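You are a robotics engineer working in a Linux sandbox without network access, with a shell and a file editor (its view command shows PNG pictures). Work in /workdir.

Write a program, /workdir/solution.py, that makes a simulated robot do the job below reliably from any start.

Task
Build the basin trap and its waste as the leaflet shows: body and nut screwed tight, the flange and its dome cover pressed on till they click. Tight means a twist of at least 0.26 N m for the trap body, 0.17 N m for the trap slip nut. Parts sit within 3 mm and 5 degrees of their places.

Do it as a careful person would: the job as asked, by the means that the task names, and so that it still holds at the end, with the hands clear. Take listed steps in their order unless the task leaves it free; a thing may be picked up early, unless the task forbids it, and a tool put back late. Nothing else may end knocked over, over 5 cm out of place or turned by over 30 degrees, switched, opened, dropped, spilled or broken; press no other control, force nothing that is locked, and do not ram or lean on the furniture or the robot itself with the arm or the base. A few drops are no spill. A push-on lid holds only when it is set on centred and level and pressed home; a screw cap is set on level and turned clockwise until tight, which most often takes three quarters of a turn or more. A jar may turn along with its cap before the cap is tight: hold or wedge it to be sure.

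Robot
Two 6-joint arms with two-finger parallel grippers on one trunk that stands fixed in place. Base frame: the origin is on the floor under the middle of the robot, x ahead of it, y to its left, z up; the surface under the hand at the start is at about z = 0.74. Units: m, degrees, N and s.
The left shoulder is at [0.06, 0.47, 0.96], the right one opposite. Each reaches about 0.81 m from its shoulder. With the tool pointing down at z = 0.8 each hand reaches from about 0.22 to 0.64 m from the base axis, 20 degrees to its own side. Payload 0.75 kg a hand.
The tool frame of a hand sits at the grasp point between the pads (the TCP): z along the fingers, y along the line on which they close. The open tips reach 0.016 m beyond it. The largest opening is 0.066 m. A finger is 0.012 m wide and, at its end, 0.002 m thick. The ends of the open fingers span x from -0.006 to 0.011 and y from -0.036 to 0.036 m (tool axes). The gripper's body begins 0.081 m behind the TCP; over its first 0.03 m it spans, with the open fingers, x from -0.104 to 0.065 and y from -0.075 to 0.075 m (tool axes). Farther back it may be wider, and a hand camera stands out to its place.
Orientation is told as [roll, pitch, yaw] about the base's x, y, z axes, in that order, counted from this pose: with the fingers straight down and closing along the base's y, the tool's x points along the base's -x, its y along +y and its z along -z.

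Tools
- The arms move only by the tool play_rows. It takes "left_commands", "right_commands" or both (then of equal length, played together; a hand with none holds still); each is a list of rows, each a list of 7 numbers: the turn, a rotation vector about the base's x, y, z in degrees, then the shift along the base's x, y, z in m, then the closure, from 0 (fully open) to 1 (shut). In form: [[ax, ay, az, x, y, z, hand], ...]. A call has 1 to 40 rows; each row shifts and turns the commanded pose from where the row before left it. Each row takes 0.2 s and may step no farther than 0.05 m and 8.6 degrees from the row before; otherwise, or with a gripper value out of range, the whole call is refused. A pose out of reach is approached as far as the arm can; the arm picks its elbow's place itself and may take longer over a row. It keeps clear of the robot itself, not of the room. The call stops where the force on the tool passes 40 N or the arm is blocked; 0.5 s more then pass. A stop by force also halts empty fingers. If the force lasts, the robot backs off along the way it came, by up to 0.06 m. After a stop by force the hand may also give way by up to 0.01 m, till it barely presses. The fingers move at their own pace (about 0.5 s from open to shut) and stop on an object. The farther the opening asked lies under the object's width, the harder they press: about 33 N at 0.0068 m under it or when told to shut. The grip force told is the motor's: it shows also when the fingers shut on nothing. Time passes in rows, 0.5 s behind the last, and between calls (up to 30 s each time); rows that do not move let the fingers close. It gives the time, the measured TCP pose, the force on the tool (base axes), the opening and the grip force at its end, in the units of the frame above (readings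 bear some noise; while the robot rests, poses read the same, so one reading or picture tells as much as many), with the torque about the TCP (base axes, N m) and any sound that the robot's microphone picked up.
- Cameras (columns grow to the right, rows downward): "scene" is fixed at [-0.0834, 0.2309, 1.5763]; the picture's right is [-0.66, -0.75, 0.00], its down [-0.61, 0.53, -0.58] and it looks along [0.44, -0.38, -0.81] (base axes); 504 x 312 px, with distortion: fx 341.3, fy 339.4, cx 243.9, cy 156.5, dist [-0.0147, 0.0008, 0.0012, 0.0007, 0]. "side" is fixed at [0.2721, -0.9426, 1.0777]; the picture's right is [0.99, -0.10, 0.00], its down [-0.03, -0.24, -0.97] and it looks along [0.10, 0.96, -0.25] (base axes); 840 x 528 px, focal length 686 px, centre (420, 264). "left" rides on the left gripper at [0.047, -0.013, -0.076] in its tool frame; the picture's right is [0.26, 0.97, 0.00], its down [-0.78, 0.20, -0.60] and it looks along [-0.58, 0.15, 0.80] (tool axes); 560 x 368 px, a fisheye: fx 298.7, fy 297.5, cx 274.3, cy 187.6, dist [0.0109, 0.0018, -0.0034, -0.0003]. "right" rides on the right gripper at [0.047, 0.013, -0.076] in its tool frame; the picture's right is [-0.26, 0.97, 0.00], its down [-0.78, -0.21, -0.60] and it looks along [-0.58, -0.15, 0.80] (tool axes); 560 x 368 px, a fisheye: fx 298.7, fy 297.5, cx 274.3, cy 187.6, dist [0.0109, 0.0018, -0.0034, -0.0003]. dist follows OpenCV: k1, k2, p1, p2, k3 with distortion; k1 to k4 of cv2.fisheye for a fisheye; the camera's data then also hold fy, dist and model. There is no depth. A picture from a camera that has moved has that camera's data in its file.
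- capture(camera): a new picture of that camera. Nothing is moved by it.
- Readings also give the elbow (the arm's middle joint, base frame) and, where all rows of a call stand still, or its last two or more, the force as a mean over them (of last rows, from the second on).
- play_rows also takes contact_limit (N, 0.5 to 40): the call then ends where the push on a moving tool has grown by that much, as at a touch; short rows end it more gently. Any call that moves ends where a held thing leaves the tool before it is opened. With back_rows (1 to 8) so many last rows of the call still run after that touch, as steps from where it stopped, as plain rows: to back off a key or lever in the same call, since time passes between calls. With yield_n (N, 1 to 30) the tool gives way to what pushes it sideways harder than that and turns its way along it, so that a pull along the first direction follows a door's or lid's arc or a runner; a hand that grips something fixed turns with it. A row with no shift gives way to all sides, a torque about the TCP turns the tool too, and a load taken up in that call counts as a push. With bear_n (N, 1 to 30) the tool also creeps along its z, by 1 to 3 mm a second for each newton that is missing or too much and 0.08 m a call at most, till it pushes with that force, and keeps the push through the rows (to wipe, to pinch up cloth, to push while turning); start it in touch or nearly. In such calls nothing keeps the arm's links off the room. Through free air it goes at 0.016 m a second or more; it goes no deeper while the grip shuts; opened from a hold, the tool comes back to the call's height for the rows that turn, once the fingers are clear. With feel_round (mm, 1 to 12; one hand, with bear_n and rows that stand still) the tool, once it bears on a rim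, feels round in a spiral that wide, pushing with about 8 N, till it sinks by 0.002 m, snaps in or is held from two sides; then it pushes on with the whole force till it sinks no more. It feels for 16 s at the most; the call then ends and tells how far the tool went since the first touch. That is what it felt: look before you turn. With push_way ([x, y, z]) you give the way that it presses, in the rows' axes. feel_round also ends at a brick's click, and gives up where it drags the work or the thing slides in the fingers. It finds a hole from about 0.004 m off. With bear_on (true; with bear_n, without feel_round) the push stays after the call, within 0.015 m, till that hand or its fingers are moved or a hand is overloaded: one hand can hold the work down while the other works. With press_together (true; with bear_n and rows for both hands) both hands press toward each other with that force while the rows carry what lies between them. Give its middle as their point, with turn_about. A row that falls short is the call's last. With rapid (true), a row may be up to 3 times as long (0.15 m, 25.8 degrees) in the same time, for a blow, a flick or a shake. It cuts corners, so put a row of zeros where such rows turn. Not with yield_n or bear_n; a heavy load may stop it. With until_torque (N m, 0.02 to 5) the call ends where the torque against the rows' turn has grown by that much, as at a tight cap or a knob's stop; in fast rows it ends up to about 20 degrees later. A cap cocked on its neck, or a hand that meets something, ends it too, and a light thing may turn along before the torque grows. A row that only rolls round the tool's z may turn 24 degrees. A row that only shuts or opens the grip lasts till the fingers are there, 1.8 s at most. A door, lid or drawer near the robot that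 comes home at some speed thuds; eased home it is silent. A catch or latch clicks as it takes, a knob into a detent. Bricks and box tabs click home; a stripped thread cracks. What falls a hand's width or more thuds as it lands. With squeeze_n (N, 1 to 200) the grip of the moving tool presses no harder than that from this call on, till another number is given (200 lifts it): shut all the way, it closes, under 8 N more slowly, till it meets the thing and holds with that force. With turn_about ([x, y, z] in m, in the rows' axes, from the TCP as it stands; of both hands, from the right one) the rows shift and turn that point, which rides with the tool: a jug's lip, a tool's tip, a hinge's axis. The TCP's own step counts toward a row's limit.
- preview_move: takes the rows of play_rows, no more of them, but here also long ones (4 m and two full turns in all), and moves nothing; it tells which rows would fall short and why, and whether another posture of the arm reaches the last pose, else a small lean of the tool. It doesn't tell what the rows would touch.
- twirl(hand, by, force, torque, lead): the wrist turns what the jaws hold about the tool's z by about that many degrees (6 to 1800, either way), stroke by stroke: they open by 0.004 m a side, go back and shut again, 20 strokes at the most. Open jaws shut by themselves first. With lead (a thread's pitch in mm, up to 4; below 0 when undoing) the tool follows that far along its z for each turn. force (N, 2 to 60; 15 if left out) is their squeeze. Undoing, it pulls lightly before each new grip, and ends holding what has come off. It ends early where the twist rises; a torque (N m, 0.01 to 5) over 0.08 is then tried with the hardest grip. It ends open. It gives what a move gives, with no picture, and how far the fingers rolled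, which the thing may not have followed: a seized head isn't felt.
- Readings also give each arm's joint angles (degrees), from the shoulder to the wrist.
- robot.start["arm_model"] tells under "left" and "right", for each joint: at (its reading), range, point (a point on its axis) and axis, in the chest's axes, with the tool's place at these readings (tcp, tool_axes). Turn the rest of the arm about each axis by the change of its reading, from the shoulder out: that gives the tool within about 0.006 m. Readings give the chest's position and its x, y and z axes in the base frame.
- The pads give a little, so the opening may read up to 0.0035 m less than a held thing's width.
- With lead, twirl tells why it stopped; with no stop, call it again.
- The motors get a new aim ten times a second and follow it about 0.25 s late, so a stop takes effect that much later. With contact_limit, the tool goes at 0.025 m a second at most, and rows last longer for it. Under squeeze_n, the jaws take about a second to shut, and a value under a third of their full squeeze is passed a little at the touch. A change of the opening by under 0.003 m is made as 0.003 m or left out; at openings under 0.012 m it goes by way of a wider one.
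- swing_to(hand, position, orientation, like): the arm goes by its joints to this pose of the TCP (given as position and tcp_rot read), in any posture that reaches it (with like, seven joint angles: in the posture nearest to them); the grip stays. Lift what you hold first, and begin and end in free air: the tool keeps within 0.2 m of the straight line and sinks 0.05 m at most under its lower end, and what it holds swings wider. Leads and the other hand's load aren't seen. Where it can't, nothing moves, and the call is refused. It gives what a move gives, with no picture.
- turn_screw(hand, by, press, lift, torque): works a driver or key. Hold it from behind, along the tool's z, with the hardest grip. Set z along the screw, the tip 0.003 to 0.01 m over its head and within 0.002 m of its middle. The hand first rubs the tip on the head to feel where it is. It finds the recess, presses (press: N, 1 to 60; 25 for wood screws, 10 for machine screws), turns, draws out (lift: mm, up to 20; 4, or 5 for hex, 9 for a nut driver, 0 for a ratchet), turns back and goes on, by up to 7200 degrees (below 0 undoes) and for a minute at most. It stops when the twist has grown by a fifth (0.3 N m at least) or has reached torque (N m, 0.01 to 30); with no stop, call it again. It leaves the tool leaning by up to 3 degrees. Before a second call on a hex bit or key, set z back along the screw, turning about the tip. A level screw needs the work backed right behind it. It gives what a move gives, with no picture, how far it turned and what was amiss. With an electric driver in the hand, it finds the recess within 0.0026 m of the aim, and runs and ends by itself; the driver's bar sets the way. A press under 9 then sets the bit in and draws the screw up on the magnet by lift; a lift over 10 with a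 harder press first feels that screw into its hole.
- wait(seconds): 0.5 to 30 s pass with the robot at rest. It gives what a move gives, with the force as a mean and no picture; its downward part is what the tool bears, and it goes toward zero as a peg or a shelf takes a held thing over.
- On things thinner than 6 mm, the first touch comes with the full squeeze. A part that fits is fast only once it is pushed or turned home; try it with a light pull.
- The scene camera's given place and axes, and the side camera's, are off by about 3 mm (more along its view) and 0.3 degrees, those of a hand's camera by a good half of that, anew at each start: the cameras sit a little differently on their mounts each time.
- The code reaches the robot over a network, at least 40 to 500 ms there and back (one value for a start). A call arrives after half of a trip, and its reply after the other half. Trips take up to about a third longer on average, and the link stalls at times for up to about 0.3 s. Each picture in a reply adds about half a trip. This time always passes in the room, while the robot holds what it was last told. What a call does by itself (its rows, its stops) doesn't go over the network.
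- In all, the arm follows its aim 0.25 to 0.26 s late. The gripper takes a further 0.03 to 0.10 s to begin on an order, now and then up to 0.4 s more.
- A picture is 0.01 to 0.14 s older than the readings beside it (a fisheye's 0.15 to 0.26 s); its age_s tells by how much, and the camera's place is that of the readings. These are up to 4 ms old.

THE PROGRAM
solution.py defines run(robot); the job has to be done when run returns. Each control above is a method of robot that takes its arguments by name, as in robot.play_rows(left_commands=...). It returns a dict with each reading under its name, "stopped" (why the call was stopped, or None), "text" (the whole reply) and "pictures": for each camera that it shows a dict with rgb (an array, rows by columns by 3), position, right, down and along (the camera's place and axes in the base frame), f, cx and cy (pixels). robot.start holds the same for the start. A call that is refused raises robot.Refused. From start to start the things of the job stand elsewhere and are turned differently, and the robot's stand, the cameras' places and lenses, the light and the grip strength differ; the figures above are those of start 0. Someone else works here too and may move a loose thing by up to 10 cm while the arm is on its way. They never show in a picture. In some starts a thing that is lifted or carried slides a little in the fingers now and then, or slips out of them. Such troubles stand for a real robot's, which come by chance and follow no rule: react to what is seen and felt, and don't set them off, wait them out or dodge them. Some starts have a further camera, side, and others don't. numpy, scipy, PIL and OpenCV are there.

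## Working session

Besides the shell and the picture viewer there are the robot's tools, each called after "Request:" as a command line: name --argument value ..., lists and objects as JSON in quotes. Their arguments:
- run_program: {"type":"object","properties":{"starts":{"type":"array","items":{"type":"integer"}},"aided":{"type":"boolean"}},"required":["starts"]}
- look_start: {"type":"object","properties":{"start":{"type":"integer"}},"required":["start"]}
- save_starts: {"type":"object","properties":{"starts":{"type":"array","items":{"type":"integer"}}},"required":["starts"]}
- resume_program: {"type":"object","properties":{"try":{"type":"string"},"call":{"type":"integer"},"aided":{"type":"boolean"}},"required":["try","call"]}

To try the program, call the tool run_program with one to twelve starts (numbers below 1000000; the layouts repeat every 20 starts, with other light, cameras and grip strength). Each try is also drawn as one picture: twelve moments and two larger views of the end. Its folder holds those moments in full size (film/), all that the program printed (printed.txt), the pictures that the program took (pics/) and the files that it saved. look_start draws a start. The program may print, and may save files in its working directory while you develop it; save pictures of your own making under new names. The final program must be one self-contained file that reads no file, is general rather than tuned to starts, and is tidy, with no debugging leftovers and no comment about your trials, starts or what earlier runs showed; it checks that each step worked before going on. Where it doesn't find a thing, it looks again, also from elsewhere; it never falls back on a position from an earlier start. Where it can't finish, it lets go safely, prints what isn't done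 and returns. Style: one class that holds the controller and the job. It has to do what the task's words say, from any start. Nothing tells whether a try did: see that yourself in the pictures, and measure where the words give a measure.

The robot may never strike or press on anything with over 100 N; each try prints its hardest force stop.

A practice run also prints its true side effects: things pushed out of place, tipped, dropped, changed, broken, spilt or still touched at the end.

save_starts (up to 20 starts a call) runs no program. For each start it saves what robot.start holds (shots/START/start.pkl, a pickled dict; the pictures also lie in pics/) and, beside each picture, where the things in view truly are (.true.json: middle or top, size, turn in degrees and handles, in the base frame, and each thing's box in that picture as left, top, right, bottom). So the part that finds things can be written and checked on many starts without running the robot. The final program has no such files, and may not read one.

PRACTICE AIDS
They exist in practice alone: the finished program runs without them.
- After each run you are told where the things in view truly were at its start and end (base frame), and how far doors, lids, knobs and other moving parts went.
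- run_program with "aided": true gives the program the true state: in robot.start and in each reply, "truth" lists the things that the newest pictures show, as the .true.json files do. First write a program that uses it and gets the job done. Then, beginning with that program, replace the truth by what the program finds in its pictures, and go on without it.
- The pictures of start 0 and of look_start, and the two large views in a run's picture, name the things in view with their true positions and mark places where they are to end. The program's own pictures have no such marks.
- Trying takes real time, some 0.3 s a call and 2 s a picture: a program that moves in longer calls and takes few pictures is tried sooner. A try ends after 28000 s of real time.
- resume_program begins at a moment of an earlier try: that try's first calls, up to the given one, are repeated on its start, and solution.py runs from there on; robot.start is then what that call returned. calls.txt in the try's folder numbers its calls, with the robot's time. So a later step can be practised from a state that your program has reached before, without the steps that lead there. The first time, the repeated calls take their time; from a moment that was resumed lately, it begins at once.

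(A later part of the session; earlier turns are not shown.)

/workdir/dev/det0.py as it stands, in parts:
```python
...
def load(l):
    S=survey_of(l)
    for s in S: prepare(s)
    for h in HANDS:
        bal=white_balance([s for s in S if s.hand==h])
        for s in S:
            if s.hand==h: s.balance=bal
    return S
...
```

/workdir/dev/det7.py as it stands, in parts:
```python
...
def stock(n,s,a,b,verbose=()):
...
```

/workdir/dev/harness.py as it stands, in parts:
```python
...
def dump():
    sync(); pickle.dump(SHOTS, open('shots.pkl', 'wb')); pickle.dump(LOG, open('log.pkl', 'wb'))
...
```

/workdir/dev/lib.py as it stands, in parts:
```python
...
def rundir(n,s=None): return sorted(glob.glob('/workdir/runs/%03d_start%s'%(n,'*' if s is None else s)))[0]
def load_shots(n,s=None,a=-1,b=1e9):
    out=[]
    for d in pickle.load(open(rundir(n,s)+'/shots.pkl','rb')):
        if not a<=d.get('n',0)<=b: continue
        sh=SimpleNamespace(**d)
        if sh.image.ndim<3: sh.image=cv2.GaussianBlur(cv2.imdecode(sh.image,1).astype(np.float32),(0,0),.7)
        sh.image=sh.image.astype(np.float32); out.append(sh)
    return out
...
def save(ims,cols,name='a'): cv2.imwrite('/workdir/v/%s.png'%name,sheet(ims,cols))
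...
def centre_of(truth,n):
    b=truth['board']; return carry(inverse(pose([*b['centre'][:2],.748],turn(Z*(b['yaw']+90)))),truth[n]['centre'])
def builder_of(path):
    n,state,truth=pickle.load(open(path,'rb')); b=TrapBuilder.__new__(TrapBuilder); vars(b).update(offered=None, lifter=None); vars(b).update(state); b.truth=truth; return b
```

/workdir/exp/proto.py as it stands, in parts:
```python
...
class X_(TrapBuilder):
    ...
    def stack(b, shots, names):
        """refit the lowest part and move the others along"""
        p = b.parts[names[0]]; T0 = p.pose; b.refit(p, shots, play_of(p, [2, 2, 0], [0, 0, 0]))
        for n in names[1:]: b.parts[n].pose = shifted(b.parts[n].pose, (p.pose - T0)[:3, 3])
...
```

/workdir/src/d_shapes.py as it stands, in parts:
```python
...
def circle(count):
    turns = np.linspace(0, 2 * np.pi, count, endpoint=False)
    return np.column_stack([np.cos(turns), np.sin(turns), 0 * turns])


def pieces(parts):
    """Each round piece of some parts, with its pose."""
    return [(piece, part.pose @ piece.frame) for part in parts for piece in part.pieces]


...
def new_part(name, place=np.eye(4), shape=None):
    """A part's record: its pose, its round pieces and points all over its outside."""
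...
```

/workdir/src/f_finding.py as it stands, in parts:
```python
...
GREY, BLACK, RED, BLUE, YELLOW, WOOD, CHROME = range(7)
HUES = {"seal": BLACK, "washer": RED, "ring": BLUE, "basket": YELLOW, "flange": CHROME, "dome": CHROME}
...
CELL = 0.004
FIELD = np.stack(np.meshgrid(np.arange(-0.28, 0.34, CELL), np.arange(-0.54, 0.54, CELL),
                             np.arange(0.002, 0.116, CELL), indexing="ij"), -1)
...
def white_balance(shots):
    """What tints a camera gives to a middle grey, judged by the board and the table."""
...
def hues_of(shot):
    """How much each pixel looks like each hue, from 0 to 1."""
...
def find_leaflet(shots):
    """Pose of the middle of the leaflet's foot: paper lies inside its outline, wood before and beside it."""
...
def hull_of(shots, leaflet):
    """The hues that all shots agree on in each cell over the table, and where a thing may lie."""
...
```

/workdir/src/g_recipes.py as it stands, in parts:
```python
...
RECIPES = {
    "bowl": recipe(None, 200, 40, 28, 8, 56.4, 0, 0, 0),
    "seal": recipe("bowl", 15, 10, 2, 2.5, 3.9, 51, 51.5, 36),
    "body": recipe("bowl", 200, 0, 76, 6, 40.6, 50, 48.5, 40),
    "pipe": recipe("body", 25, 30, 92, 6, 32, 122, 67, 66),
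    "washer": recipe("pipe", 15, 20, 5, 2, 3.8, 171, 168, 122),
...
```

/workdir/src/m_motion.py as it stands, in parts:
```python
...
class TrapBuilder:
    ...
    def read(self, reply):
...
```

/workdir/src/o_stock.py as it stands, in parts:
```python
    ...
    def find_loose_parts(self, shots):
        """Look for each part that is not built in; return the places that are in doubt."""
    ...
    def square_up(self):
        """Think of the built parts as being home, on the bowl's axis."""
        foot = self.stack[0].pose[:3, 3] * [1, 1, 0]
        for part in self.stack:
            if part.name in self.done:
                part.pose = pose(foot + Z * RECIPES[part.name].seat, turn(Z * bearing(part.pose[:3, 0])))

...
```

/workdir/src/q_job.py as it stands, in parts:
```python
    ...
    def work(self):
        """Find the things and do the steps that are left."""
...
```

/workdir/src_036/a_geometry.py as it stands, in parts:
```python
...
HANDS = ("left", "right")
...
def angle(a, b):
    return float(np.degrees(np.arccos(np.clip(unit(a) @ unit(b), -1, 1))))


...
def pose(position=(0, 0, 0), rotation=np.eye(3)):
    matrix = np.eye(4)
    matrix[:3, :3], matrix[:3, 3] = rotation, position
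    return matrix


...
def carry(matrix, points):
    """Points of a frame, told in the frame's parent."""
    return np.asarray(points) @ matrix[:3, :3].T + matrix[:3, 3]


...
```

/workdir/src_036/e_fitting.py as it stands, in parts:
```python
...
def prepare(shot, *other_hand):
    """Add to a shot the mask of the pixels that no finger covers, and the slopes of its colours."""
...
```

View /workdir/v/a.png

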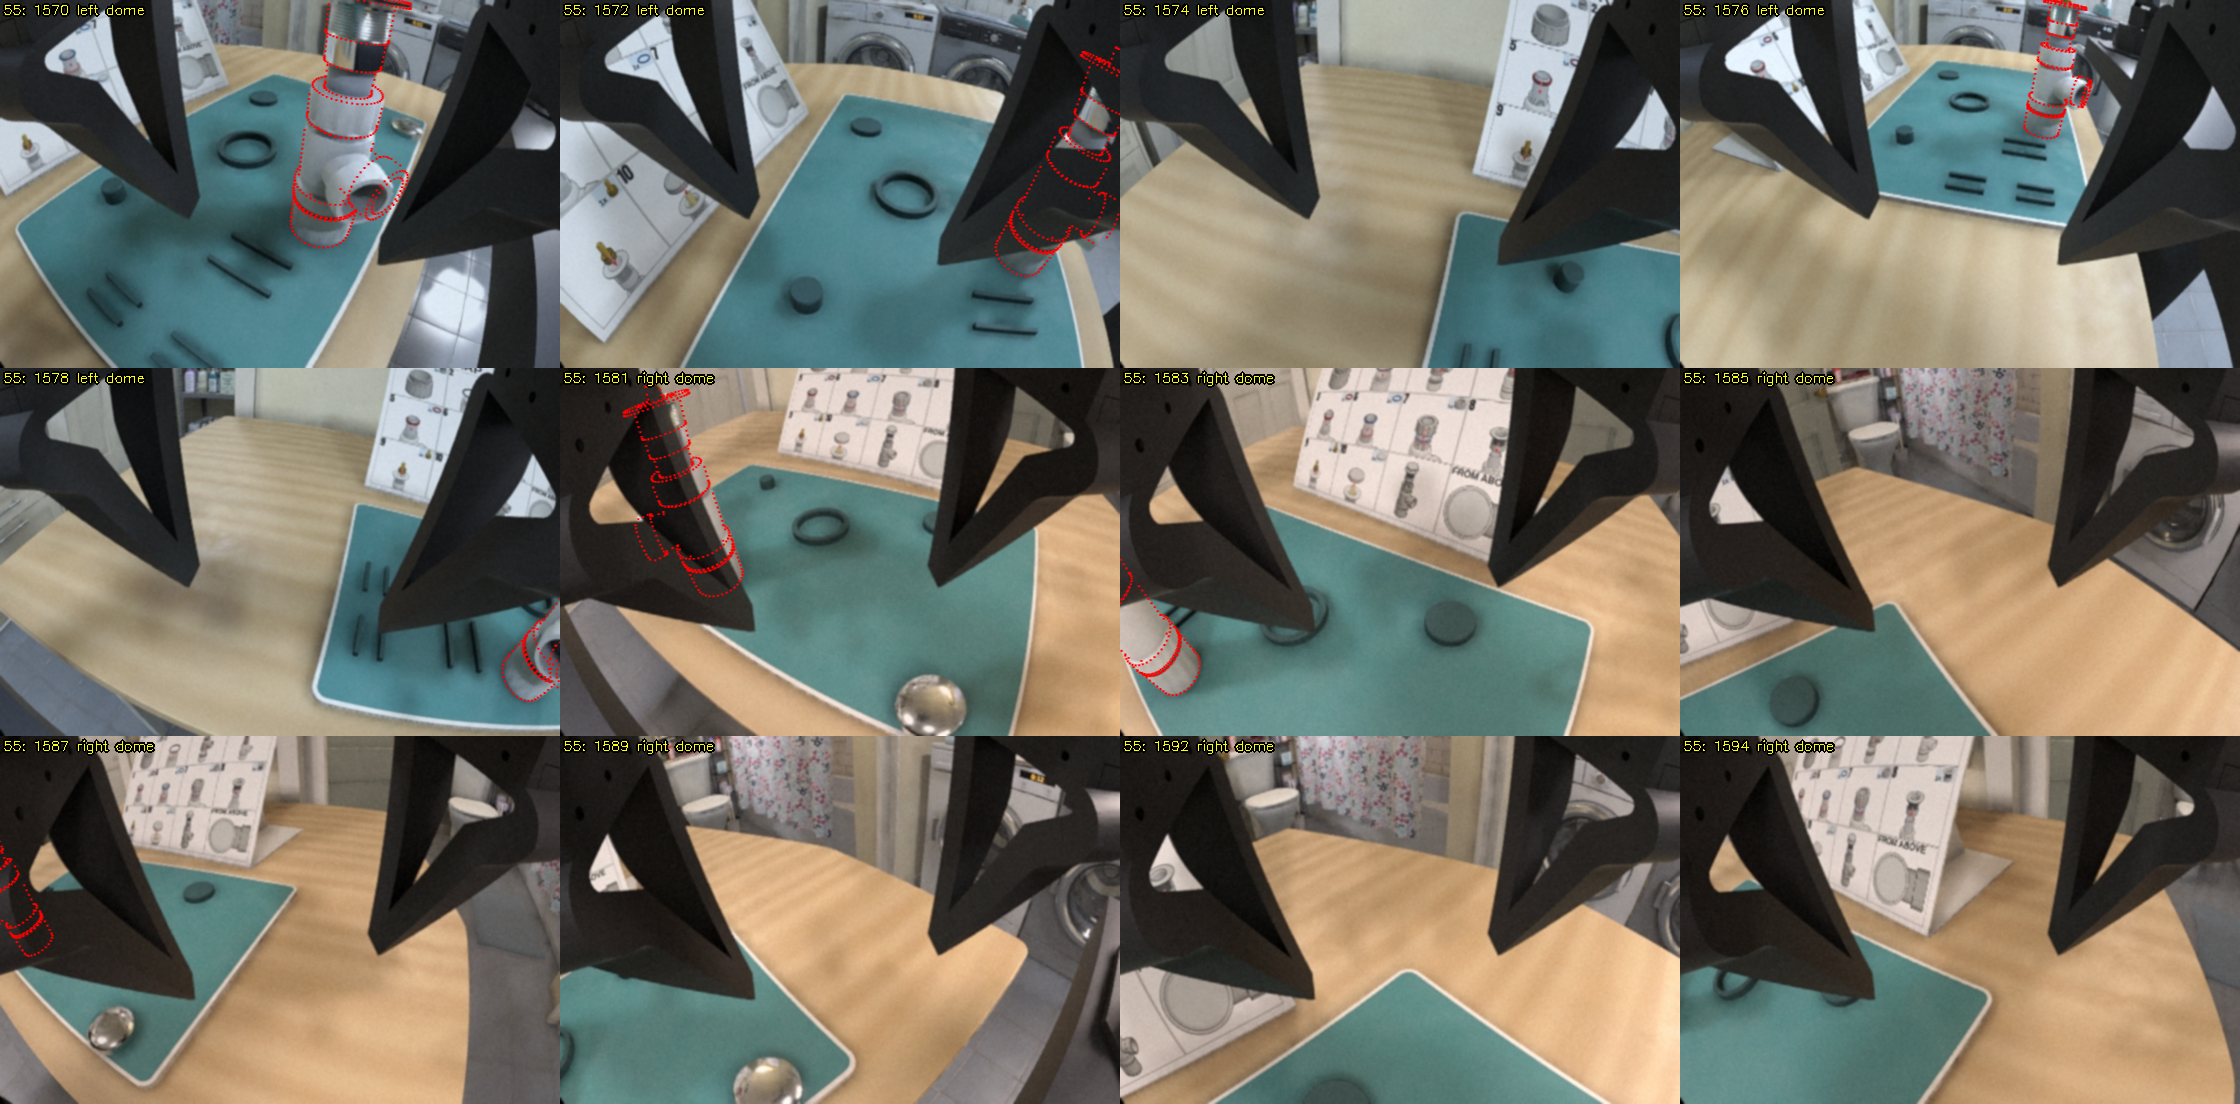

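```bash
cd /workdir && cat dev/det7.py; ls runs/041_start55; cat > dev/det8.py <<'EOF'
exec(open('/workdir/dev/lib.py').read())
s,a,b=map(int,sys.argv[1:4]); name=sys.argv[4]
B=builder_of(sorted(glob.glob(rundir(41,s)+'/ck_01*'))[0])
shots=load_shots(41,s,a,b)
for sh in shots: prepare(sh)
hull,vacant=hull_of(shots,B.leaflet)
t=centre_of(shots[-1].truth,name); print('true',t*1e3)
part=new_part(name); filled=hull[...,HUES.get(name,GREY)]
layer = filled[..., 1:int(part.height / CELL)].mean(-1)
blur = 0.65 * part.pieces[0].tubes[0, 1] / CELL
heap = cv2.GaussianBlur(layer, (0, 0), blur) - cv2.GaussianBlur(layer, (0, 0), 2.5 * blur)
c=np.rint((t-FIELD[0,0,0])/CELL).astype(int); print('vacant',vacant[c[0],c[1]],'heap',heap[c[0]-2:c[0]+3,c[1]-2:c[1]+3].max(), 'max', heap[vacant].max())
def im(x,k): 
    i=cv2.resize(np.clip(x*k,0,255).astype(np.uint8),None,fx=3,fy=3,interpolation=0); i=cv2.cvtColor(i,8); cv2.circle(i,(int(c[1]*3),int(c[0]*3)),20,(0,0,255),1); return i[::-1,::-1].copy()
save([im(layer,255),im(heap,900),im(vacant*1.,255)]+[cv2.resize(cv2.cvtColor((hues_of(sh)[...,CHROME]*sh.free*255).astype(np.uint8),8),(810,465))[::-1,::-1].copy() for sh in shots[5:8]],2)
EOF
python dev/det8.py 55 1560 1590 dome
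```

```text
"""detection on the stock shots of a run: RUN START from to"""
exec(open('/workdir/dev/lib.py').read())
def stock(n,s,a,b,verbose=()):
    S=load_shots(n,s,a,b)
    for sh in S: prepare(sh)
    for h in HANDS:
        bal=white_balance([s for s in S if s.hand==h][:6])
        for sh in S:
            if sh.hand==h: sh.balance=bal
    tr=S[-1].truth; t=time.time(); Lf=find_leaflet(S); hull,vac=hull_of(S,Lf); done=[]; out=[]
    for n_ in ['washer','ring','body','bowl','nut','pipe','basket','seal','flange','dome']:
        p=new_part(n_); c=centre_of(tr,n_); mid=lambda T:carry(T,[.013*(n_=='body'),0,p.height/2])
        R=find_part(p,S,hull,vac,done)
        if not R: out.append('**'+n_+' none'); continue
        sc,p.pose=R[0]; e=np.linalg.norm(mid(p.pose)-c)*1e3; tl=angle(p.pose[:3,2],Z)
        if n_ in verbose: print(n_,c*1e3,tr[n_]['tilt'],[(round(float(s),2),(mid(T)*1e3).round().tolist(),round(angle(T[:3,2],Z))) for s,T in R])
        wrong=[s for s,T in R if np.linalg.norm(mid(T)-mid(p.pose))>.008 or angle(T[:3,2],p.pose[:3,2])>30 and n_!='pipe']
        bad=e>4 or abs(tl-tr[n_]['tilt'])>7
        (bad or sc-max(wrong+[0])<.03 or sc<.15) and out.append('%s%s %.2f/%.2f %.1f %d/%d'%('**'*bool(bad),n_[:3],sc,max(wrong+[0]),e,tl,tr[n_]['tilt'])+(str((mid(p.pose)*1e3).round()) if e>30 else ''))
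        done.append(p); vac&=distance_to(FIELD[:,:,3].reshape(-1,3),[p]).reshape(vac.shape)>.008
    print(n,s,len(S),' | '.join(out),'t%d'%(time.time()-t),flush=True); return S,done
if __name__=='__main__': stock(*map(int,sys.argv[1:5]),sys.argv[5:])
calls.txt
ck_01_bowl.pkl
ck_02_seal.pkl
ck_03_body.pkl
ck_04_body.pkl
ck_05_body.pkl
ck_06_pipe.pkl
ck_07_washer.pkl
ck_08_washer.pkl
ck_09_ring.pkl
ck_10_nut.pkl
ck_11_flange.pkl
ck_12_basket.pkl
ck_13_dome.pkl
ck_14_dome.pkl
ck_15_dome.pkl
ck_16_dome.pkl
ck_hold1170.pkl
ck_hold1190.pkl
ck_hold1210.pkl
ck_hold1230.pkl
ck_hold245.pkl
ck_hold265.pkl
ck_hold283.pkl
ck_hold541.pkl
ck_hold722.pkl
ck_work0.pkl
ck_work1.pkl
ck_work2.pkl
ck_work3.pkl
ck_work4.pkl
ck_work5.pkl
ck_work6.pkl
film
film.png
log.pkl
pics
printed.txt
shots.pkl
solution.py
true [-132. -196.    7.]
vacant True heap 0.07577888 max 0.17442054Traceback (most recent call last):
  File "/workdir/dev/det8.py", line 15, in <module>
    save([im(layer,255),im(heap,900),im(vacant*1.,255)]+[cv2.resize(cv2.cvtColor((hues_of(sh)[...,CHROME]*sh.free*255).astype(np.uint8),8),(810,465))[::-1,::-1].copy() for sh in shots[5:8]],2)
    ~~~~^^^^^^^^^^^^^^^^^^^^^^^^^^^^^^^^^^^^^^^^^^^^^^^^^^^^^^^^^^^^^^^^^^^^^^^^^^^^^^^^^^^^^^^^^^^^^^^^^^^^^^^^^^^^^^^^^^^^^^^^^^^^^^^^^^^^^^^^^^^^^^^^^^^^^^^^^^^^^^^^^^^^^^^^^^^^^^^^^^^^^^^^
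  File "<string>", line 16, in save
  File "/workdir/dev/cam0.py", line 27, in sheet
    return np.vstack([np.hstack(ims[i:i+cols]) for i in range(0,len(ims),cols)])
                      ~~~~~~~~~^^^^^^^^^^^^^^^
    return _nx.concatenate(arrs, 1, dtype=dtype, casting=casting)
           ~~~~~~~~~~~~~~~^^^^^^^^^^^^^^^^^^^^^^^^^^^^^^^^^^^^^^^
ValueError: all the input array dimensions except for the concatenation axis must match exactly, but along dimension 0, the array at index 0 has size 468 and the array at index 1 has size 465
```

View /workdir/v/a.png

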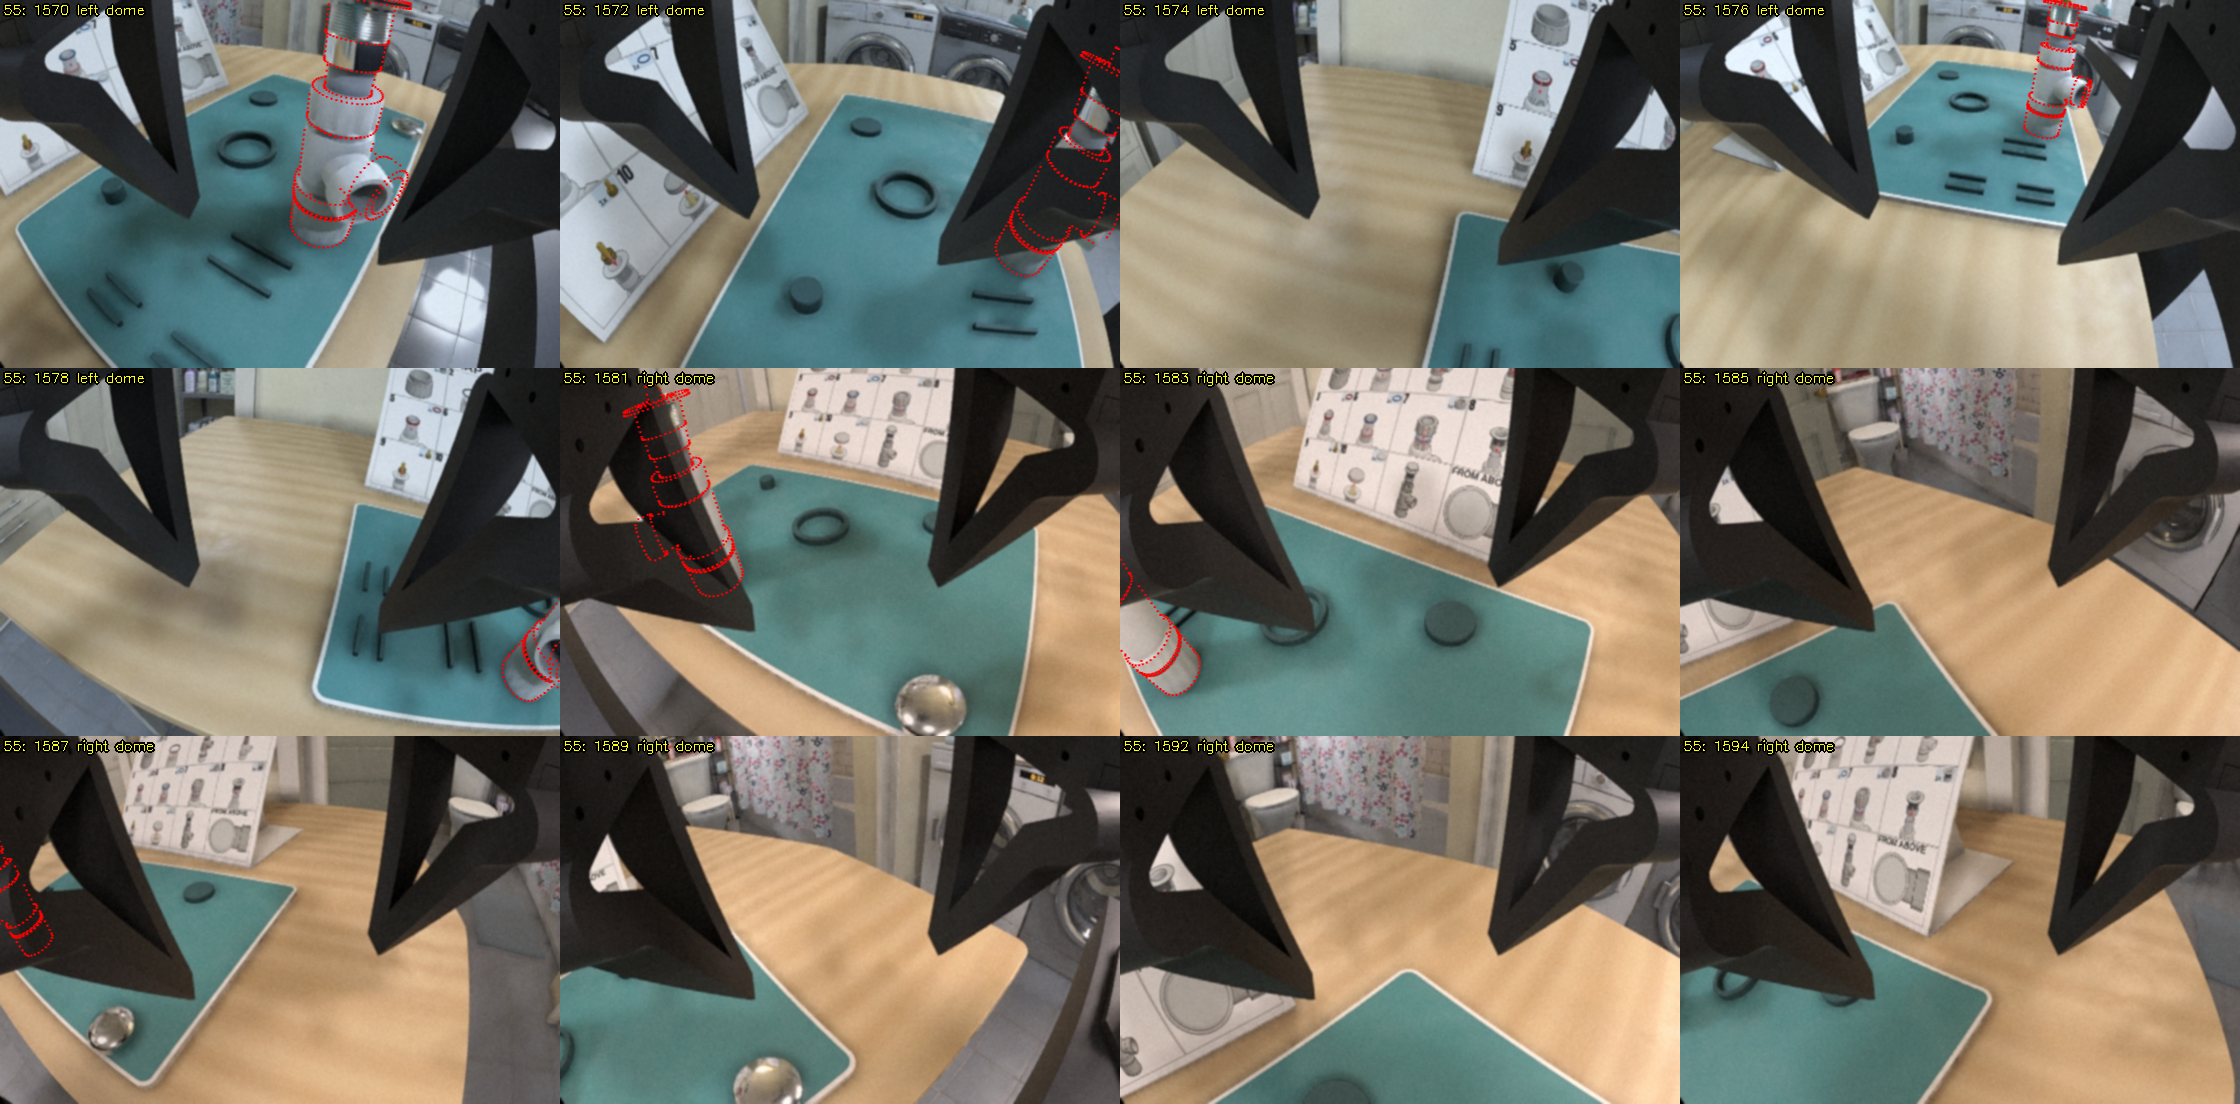

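```bash
cd /workdir && sed -i 's/(810,465)/(810,468)/' dev/det8.py && python dev/det8.py 55 1560 1590 dome
```

```text
true [-132. -196.    7.]
vacant True heap 0.07577888 max 0.17442054
```

View /workdir/v/a.png

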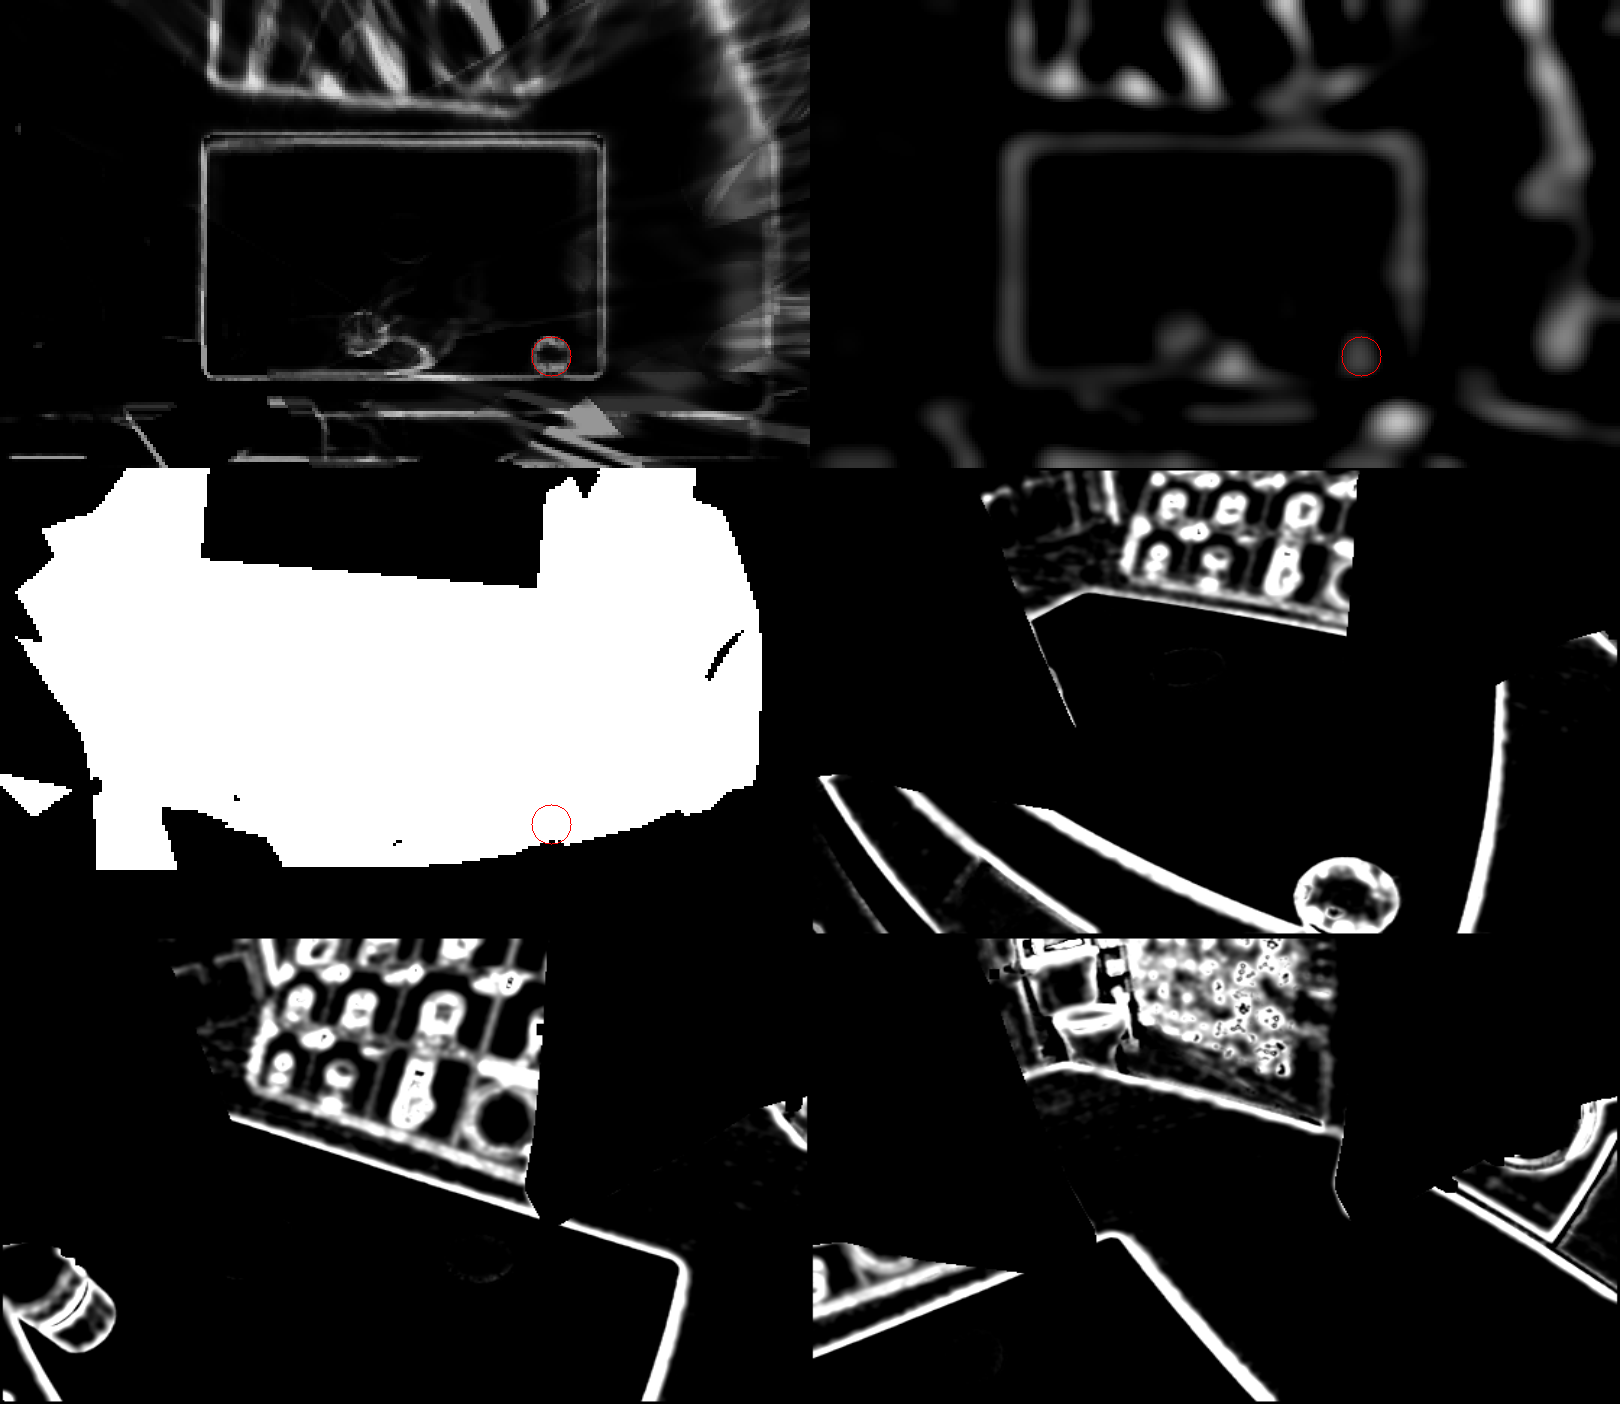

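```bash
cd /workdir && for d in runs/03[6-9]* runs/04*; do n=$(grep -c "doubts" $d/printed.txt 2>/dev/null); w=$(ls $d | grep -c ck_work); echo -n "$(basename $d):$n/$w  "; done; echo; grep -h "doubts\|checkpoint work" runs/041_start43/printed.txt runs/041_start61/printed.txt runs/039_*/printed.txt | cut -c1-150 | head -60
```

```text
036_start42:5/5  036_start44:1/1  036_start45:7/7  036_start49:7/7  036_start54:8/5  036_start60:2/2  037_start45:3/3  038_start45:2/2  039_start45:0/0  040_start43:1/1  040_start46:1/1  040_start48:1/1  040_start49:1/1  040_start52:1/1  040_start55:1/1  040_start61:1/1  040_start64:1/1  041_start43:8/6  041_start46:4/3  041_start48:7/4  041_start49:4/3  041_start52:1/1  041_start55:13/7  041_start61:13/7  041_start64:4/3  
checkpoint work0 call 0
[50 141s] doubts [] found 10
checkpoint work1 call 62
[91 278s] doubts [] found 10
checkpoint work2 call 334
[371 958s] doubts [[-72.0, 194.0, 8.5], [173.0, -43.4, 19.5]] found 9
[385 1021s] doubts [[-37.7, -474.4, 33.0], [-78.6, -270.8, 7.5]] found 10
checkpoint work3 call 747
[776 1742s] doubts [] found 10
checkpoint work4 call 1158
[1199 2525s] doubts [[179.5, 113.9, 4.3]] found 10
[1204 2552s] doubts [[-68.0, -282.3, 4.5]] found 9
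checkpoint work5 call 1253
[1285 2739s] doubts [] found 10
checkpoint work0 call 0
[50 149s] doubts [] found 10
checkpoint work1 call 836
[868 1988s] doubts [[-128.9, -270.7, 20.2], [-32.4, -191.3, 7.5]] found 9
[877 2026s] doubts [[-37.8, -192.5, 19.8]] found 10
checkpoint work2 call 886
[914 2152s] doubts [[-128.3, -281.0, 14.0]] found 9
[919 2178s] doubts [[-37.7, -192.2, 19.0]] found 9
checkpoint work3 call 925
[949 2284s] doubts [[-133.8, -278.5, 18.6], [-36.4, -171.7, 7.5]] found 9
[958 2326s] doubts [[-35.1, -194.9, 22.5]] found 9
checkpoint work4 call 964
[988 2434s] doubts [[189.6, -441.3, 20.1], [-36.5, -187.8, 7.5]] found 9
[997 2472s] doubts [[-117.0, -283.4, 13.0]] found 9
checkpoint work5 call 1003
[1027 2572s] doubts [[-133.4, -279.3, 17.9]] found 9
[1032 2600s] doubts [[164.2, 44.8, 23.5]] found 9
checkpoint work6 call 1038
[1062 2704s] doubts [[-131.0, -283.1, 17.4], [-38.6, -199.5, 7.5]] found 9
[1071 2747s] doubts [[-36.8, -194.1, 21.6]] found 9
```

```bash
cd /workdir && cat > dev/mkstock.py <<'EOF'
"""collect the re-stock cases of the runs into small pickles"""
exec(open('/workdir/dev/lib.py').read())
import re,os
os.makedirs('/workdir/v/stock',exist_ok=True)
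for d in sorted(glob.glob('/workdir/runs/0[34]*')):
    n,s=map(int,re.findall(r'(\d+)_start(\d+)',d)[0])
    if n<int(sys.argv[1]) or not os.path.exists(d+'/shots.pkl'): continue
    txt=open(d+'/printed.txt').read(); raw=None
    for k,a,b in re.findall(r'checkpoint work(\d+) call (\d+)\n(?:(?!checkpoint work).*\n)*?\[(\d+) \d+s\] doubts',txt):
        raw=raw or pickle.load(open(d+'/shots.pkl','rb'))
        own=[x for x in raw if int(a)<x.get('n',0)<=int(b)]
        if int(k)>0: own=own[-10:]
        pickle.dump((d+'/ck_work%s.pkl'%k,own),open('/workdir/v/stock/%d_%d_%s.pkl'%(n,s,k),'wb')); print(n,s,k,a,b,len(own),end=' | ')
EOF
python dev/mkstock.py 36
cat > dev/stock.py <<'EOF'
"""python dev/stock.py PATTERN [verbose parts]: re-stock cases against the truth"""
exec(open('/workdir/dev/lib.py').read())
import os
def case(f):
    ck,raw=pickle.load(open(f,'rb')); B=builder_of(ck); S=[]
    for d in raw:
        sh=SimpleNamespace(**d); sh.image=cv2.GaussianBlur(cv2.imdecode(sh.image,1).astype(np.float32),(0,0),.7); prepare(sh); S.append(sh)
    if B.leaflet is None:
        for h in HANDS:
            bal=white_balance([s for s in S if s.hand==h][:6])
            for sh in S:
                if sh.hand==h: sh.balance=bal
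        B.leaflet=find_leaflet(S)
    for arm in B.arms: arm.held=None
    if B.stack:
        B.stack=[p for p in B.stack if p.name in B.done]
        foot=centre_of(S[-1].truth,'bowl')*[1,1,0]; B.stack[0].pose[:3,3]=foot; B.square_up()
    return B,S
def judge(B,S):
    tr=S[-1].truth; out=[]
    for n in RECIPES:
        if n in B.done: continue
        c=centre_of(tr,n); on=B.stack and np.hypot(*(c-B.stack[0].pose[:3,3])[:2])<.02
        p=B.parts.get(n)
        if p is None:
            if not on: out.append('**%s missing %s'%(n,(c*1e3).round()))
            continue
        e=np.linalg.norm(carry(p.pose,[.013*(n=='body'),0,p.height/2])-c)*1e3; tl=angle(p.pose[:3,2],Z)
        bad=e>5 or (abs(tl-tr[n]['tilt'])>8 and n!='pipe')
        if bad or p.worth<.18: out.append('%s%s %.2f e%.0f %d/%d%s'%('**'*bool(bad),n,p.worth,e,tl,tr[n]['tilt'],' (on stack)'*bool(on)))
    return out
if __name__=='__main__':
    for f in sorted(glob.glob('/workdir/v/stock/'+sys.argv[1]+'.pkl')):
        t=time.time(); B,S=case(f)
        if os.environ.get('FORGET'): B.last_seen={}; B.parts={p.name:p for p in B.stack}
        d=B.find_loose_parts(S)
        print(os.path.basename(f)[:-4],len(S),'done',len(B.done),'doubts',len(d),' | '.join(judge(B,S)),'t%d'%(time.time()-t),flush=True)
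EOF
(OMP_NUM_THREADS=1 python dev/stock.py '3*_[1-9]' > v/s0a.txt 2>&1 &  OMP_NUM_THREADS=1 python dev/stock.py '41*_[1-9]' > v/s0b.txt 2>&1; wait); cat v/s0a.txt v/s0b.txt
```

```text
36 42 0 0 50 22 | 36 42 1 53 81 10 | 36 42 2 312 340 10 | 36 42 3 443 471 10 | 36 42 4 1094 1126 10 | 36 44 0 0 50 22 | 36 45 0 0 50 22 | 36 45 1 53 81 10 | 36 45 2 273 301 10 | 36 45 3 541 569 10 | 36 45 4 757 785 10 | 36 45 5 944 974 10 | 36 45 6 1152 1181 10 | 36 49 0 0 50 22 | 36 49 1 300 324 10 | 36 49 2 439 467 10 | 36 49 3 572 600 10 | 36 49 4 706 734 10 | 36 49 5 837 865 10 | 36 49 6 1238 1267 10 | 36 54 0 0 50 22 | 36 54 1 78 106 10 | 36 54 2 291 319 10 | 36 54 3 1197 1225 10 | 36 54 4 1230 1255 10 | 36 60 0 0 50 22 | 36 60 1 974 1003 10 | 37 45 4 506 543 10 | 37 45 6 596 621 10 | 38 45 1 870 899 10 | 38 45 2 911 939 10 | 40 43 0 0 50 22 | 40 46 0 0 50 22 | 40 48 0 0 50 22 | 40 49 0 0 50 22 | 40 52 0 0 50 22 | 40 55 0 0 50 22 | 40 61 0 0 50 22 | 40 64 0 0 50 22 | 41 43 0 0 50 22 | 41 43 1 62 91 10 | 41 43 2 334 371 10 | 41 43 3 747 776 10 | 41 43 4 1158 1199 10 | 41 43 5 1253 1285 10 | 41 46 0 0 50 22 | 41 46 1 895 929 10 | 41 46 2 1178 1210 10 | 41 48 0 0 50 22 | 41 48 1 579 611 10 | 41 48 2 636 665 10 | 41 48 3 1322 1354 10 | 41 49 0 0 50 22 | 41 49 1 468 501 10 | 41 49 2 1224 1265 10 | 41 52 0 0 50 22 | 41 55 0 0 50 22 | 41 55 1 493 527 10 | 41 55 2 658 691 10 | 41 55 3 980 1012 10 | 41 55 4 1558 1590 10 | 41 55 5 1595 1619 10 | 41 55 6 1625 1649 10 | 41 61 0 0 50 22 | 41 61 1 836 868 10 | 41 61 2 886 914 10 | 41 61 3 925 949 10 | 41 61 4 964 988 10 | 41 61 5 1003 1027 10 | 41 61 6 1038 1062 10 | 41 64 0 0 50 22 | 41 64 1 226 255 10 | 41 64 2 1058 1090 10 | 36_42_1 10 done 0 doubts 0  t16
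36_42_2 10 done 1 doubts 1 **seal 0.10 e173 8/0 (on stack) t14
36_42_3 10 done 1 doubts 1  t13
36_42_4 10 done 8 doubts 0  t2
36_45_1 10 done 0 doubts 0  t15
36_45_2 10 done 1 doubts 1 **seal 0.10 e122 8/0 (on stack) t13
36_45_3 10 done 2 doubts 1 **body 0.13 e317 0/0 (on stack) t13
36_45_4 10 done 2 doubts 1 **body 0.13 e311 0/0 (on stack) t14
36_45_5 10 done 2 doubts 1 **body 0.13 e550 91/0 (on stack) t15
36_45_6 10 done 2 doubts 1 **body 0.14 e338 0/0 (on stack) t14
36_49_1 10 done 3 doubts 0  t9
36_49_2 10 done 3 doubts 0  t11
36_49_3 10 done 3 doubts 0 dome 0.17 e1 17/16 t10
36_49_4 10 done 3 doubts 0 dome 0.16 e1 16/16 t11
36_49_5 10 done 3 doubts 0  t11
36_49_6 10 done 6 doubts 2 **nut 0.13 e416 81/0 (on stack) | **flange missing [ 118. -246.   23.] t9
36_54_1 10 done 0 doubts 1 dome 0.14 e1 12/13 t13
36_54_2 10 done 1 doubts 2 **dome missing [-119. -277.    5.] t12
36_54_3 10 done 7 doubts 1 dome 0.16 e1 15/13 t5
36_54_4 10 done 7 doubts 1 dome 0.16 e1 13/13 t5
36_60_1 10 done 9 doubts 0  t2
37_45_4 10 done 2 doubts 0  t11
37_45_6 10 done 2 doubts 1 **body 0.12 e371 13/90 t11
38_45_1 10 done 7 doubts 0  t5
38_45_2 10 done 7 doubts 0  t6
41_43_1 10 done 0 doubts 0  t15
41_43_2 10 done 2 doubts 2 **body 0.13 e301 89/0 (on stack) | **ring missing [-90. 225.   8.] | dome 0.16 e2 16/13 t12
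41_43_3 10 done 6 doubts 0  t7
41_43_4 10 done 8 doubts 1 **dome 0.11 e272 0/13 t4
41_43_5 10 done 9 doubts 0 dome 0.16 e0 12/13 t2
41_46_1 10 done 6 doubts 2 **nut 0.12 e342 0/0 (on stack) | **dome missing [ -81. -241.    7.] t7
41_46_2 10 done 9 doubts 0  t2
41_48_1 10 done 2 doubts 0 **body 0.15 e504 0/0 (on stack) t11
41_48_2 10 done 2 doubts 1 **body 0.13 e313 0/0 (on stack) | washer 0.15 e1 0/0 t12
41_48_3 10 done 6 doubts 2 **nut 0.12 e350 99/0 (on stack) | **flange 0.11 e378 67/0 t5
41_49_1 10 done 2 doubts 1 **body 0.13 e533 0/0 (on stack) | dome 0.16 e2 17/16 t13
41_49_2 10 done 8 doubts 0 dome 0.18 e1 17/16 t5
41_55_1 10 done 2 doubts 1 **body 0.16 e325 0/0 (on stack) | **dome missing [-132. -196.    7.] t15
41_55_2 10 done 2 doubts 3 **body 0.12 e346 0/0 (on stack) | **pipe 0.16 e466 0/0 | **nut 0.11 e247 90/0 | **dome missing [-132. -196.    7.] t14
41_55_3 10 done 4 doubts 2 washer 0.12 e2 0/0 | **dome missing [-132. -196.    7.] t9
41_55_4 10 done 9 doubts 1 **dome missing [-132. -196.    7.] t2
41_55_5 10 done 9 doubts 1 **dome missing [-132. -196.    7.] t2
41_55_6 10 done 9 doubts 1 **dome missing [-132. -196.    7.] t2
41_61_1 10 done 7 doubts 2 **flange missing [ -34. -185.   23.] | **dome 0.12 e125 0/10 t5
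41_61_2 10 done 7 doubts 1 **flange missing [ -34. -185.   23.] | dome 0.16 e1 9/10 t5
41_61_3 10 done 7 doubts 2 **flange missing [ -34. -185.   23.] | **dome 0.10 e138 0/10 t6
41_61_4 10 done 7 doubts 2 **flange missing [ -34. -185.   23.] | **dome missing [-111. -288.    4.] t6
41_61_5 10 done 7 doubts 1 **flange missing [ -34. -185.   23.] t6
41_61_6 10 done 7 doubts 2 **flange 0.12 e138 72/180 | **dome 0.10 e116 0/10 t6
41_64_1 10 done 2 doubts 0  t12
41_64_2 10 done 7 doubts 2 **dome missing [ -95. -256.    7.] t5
```

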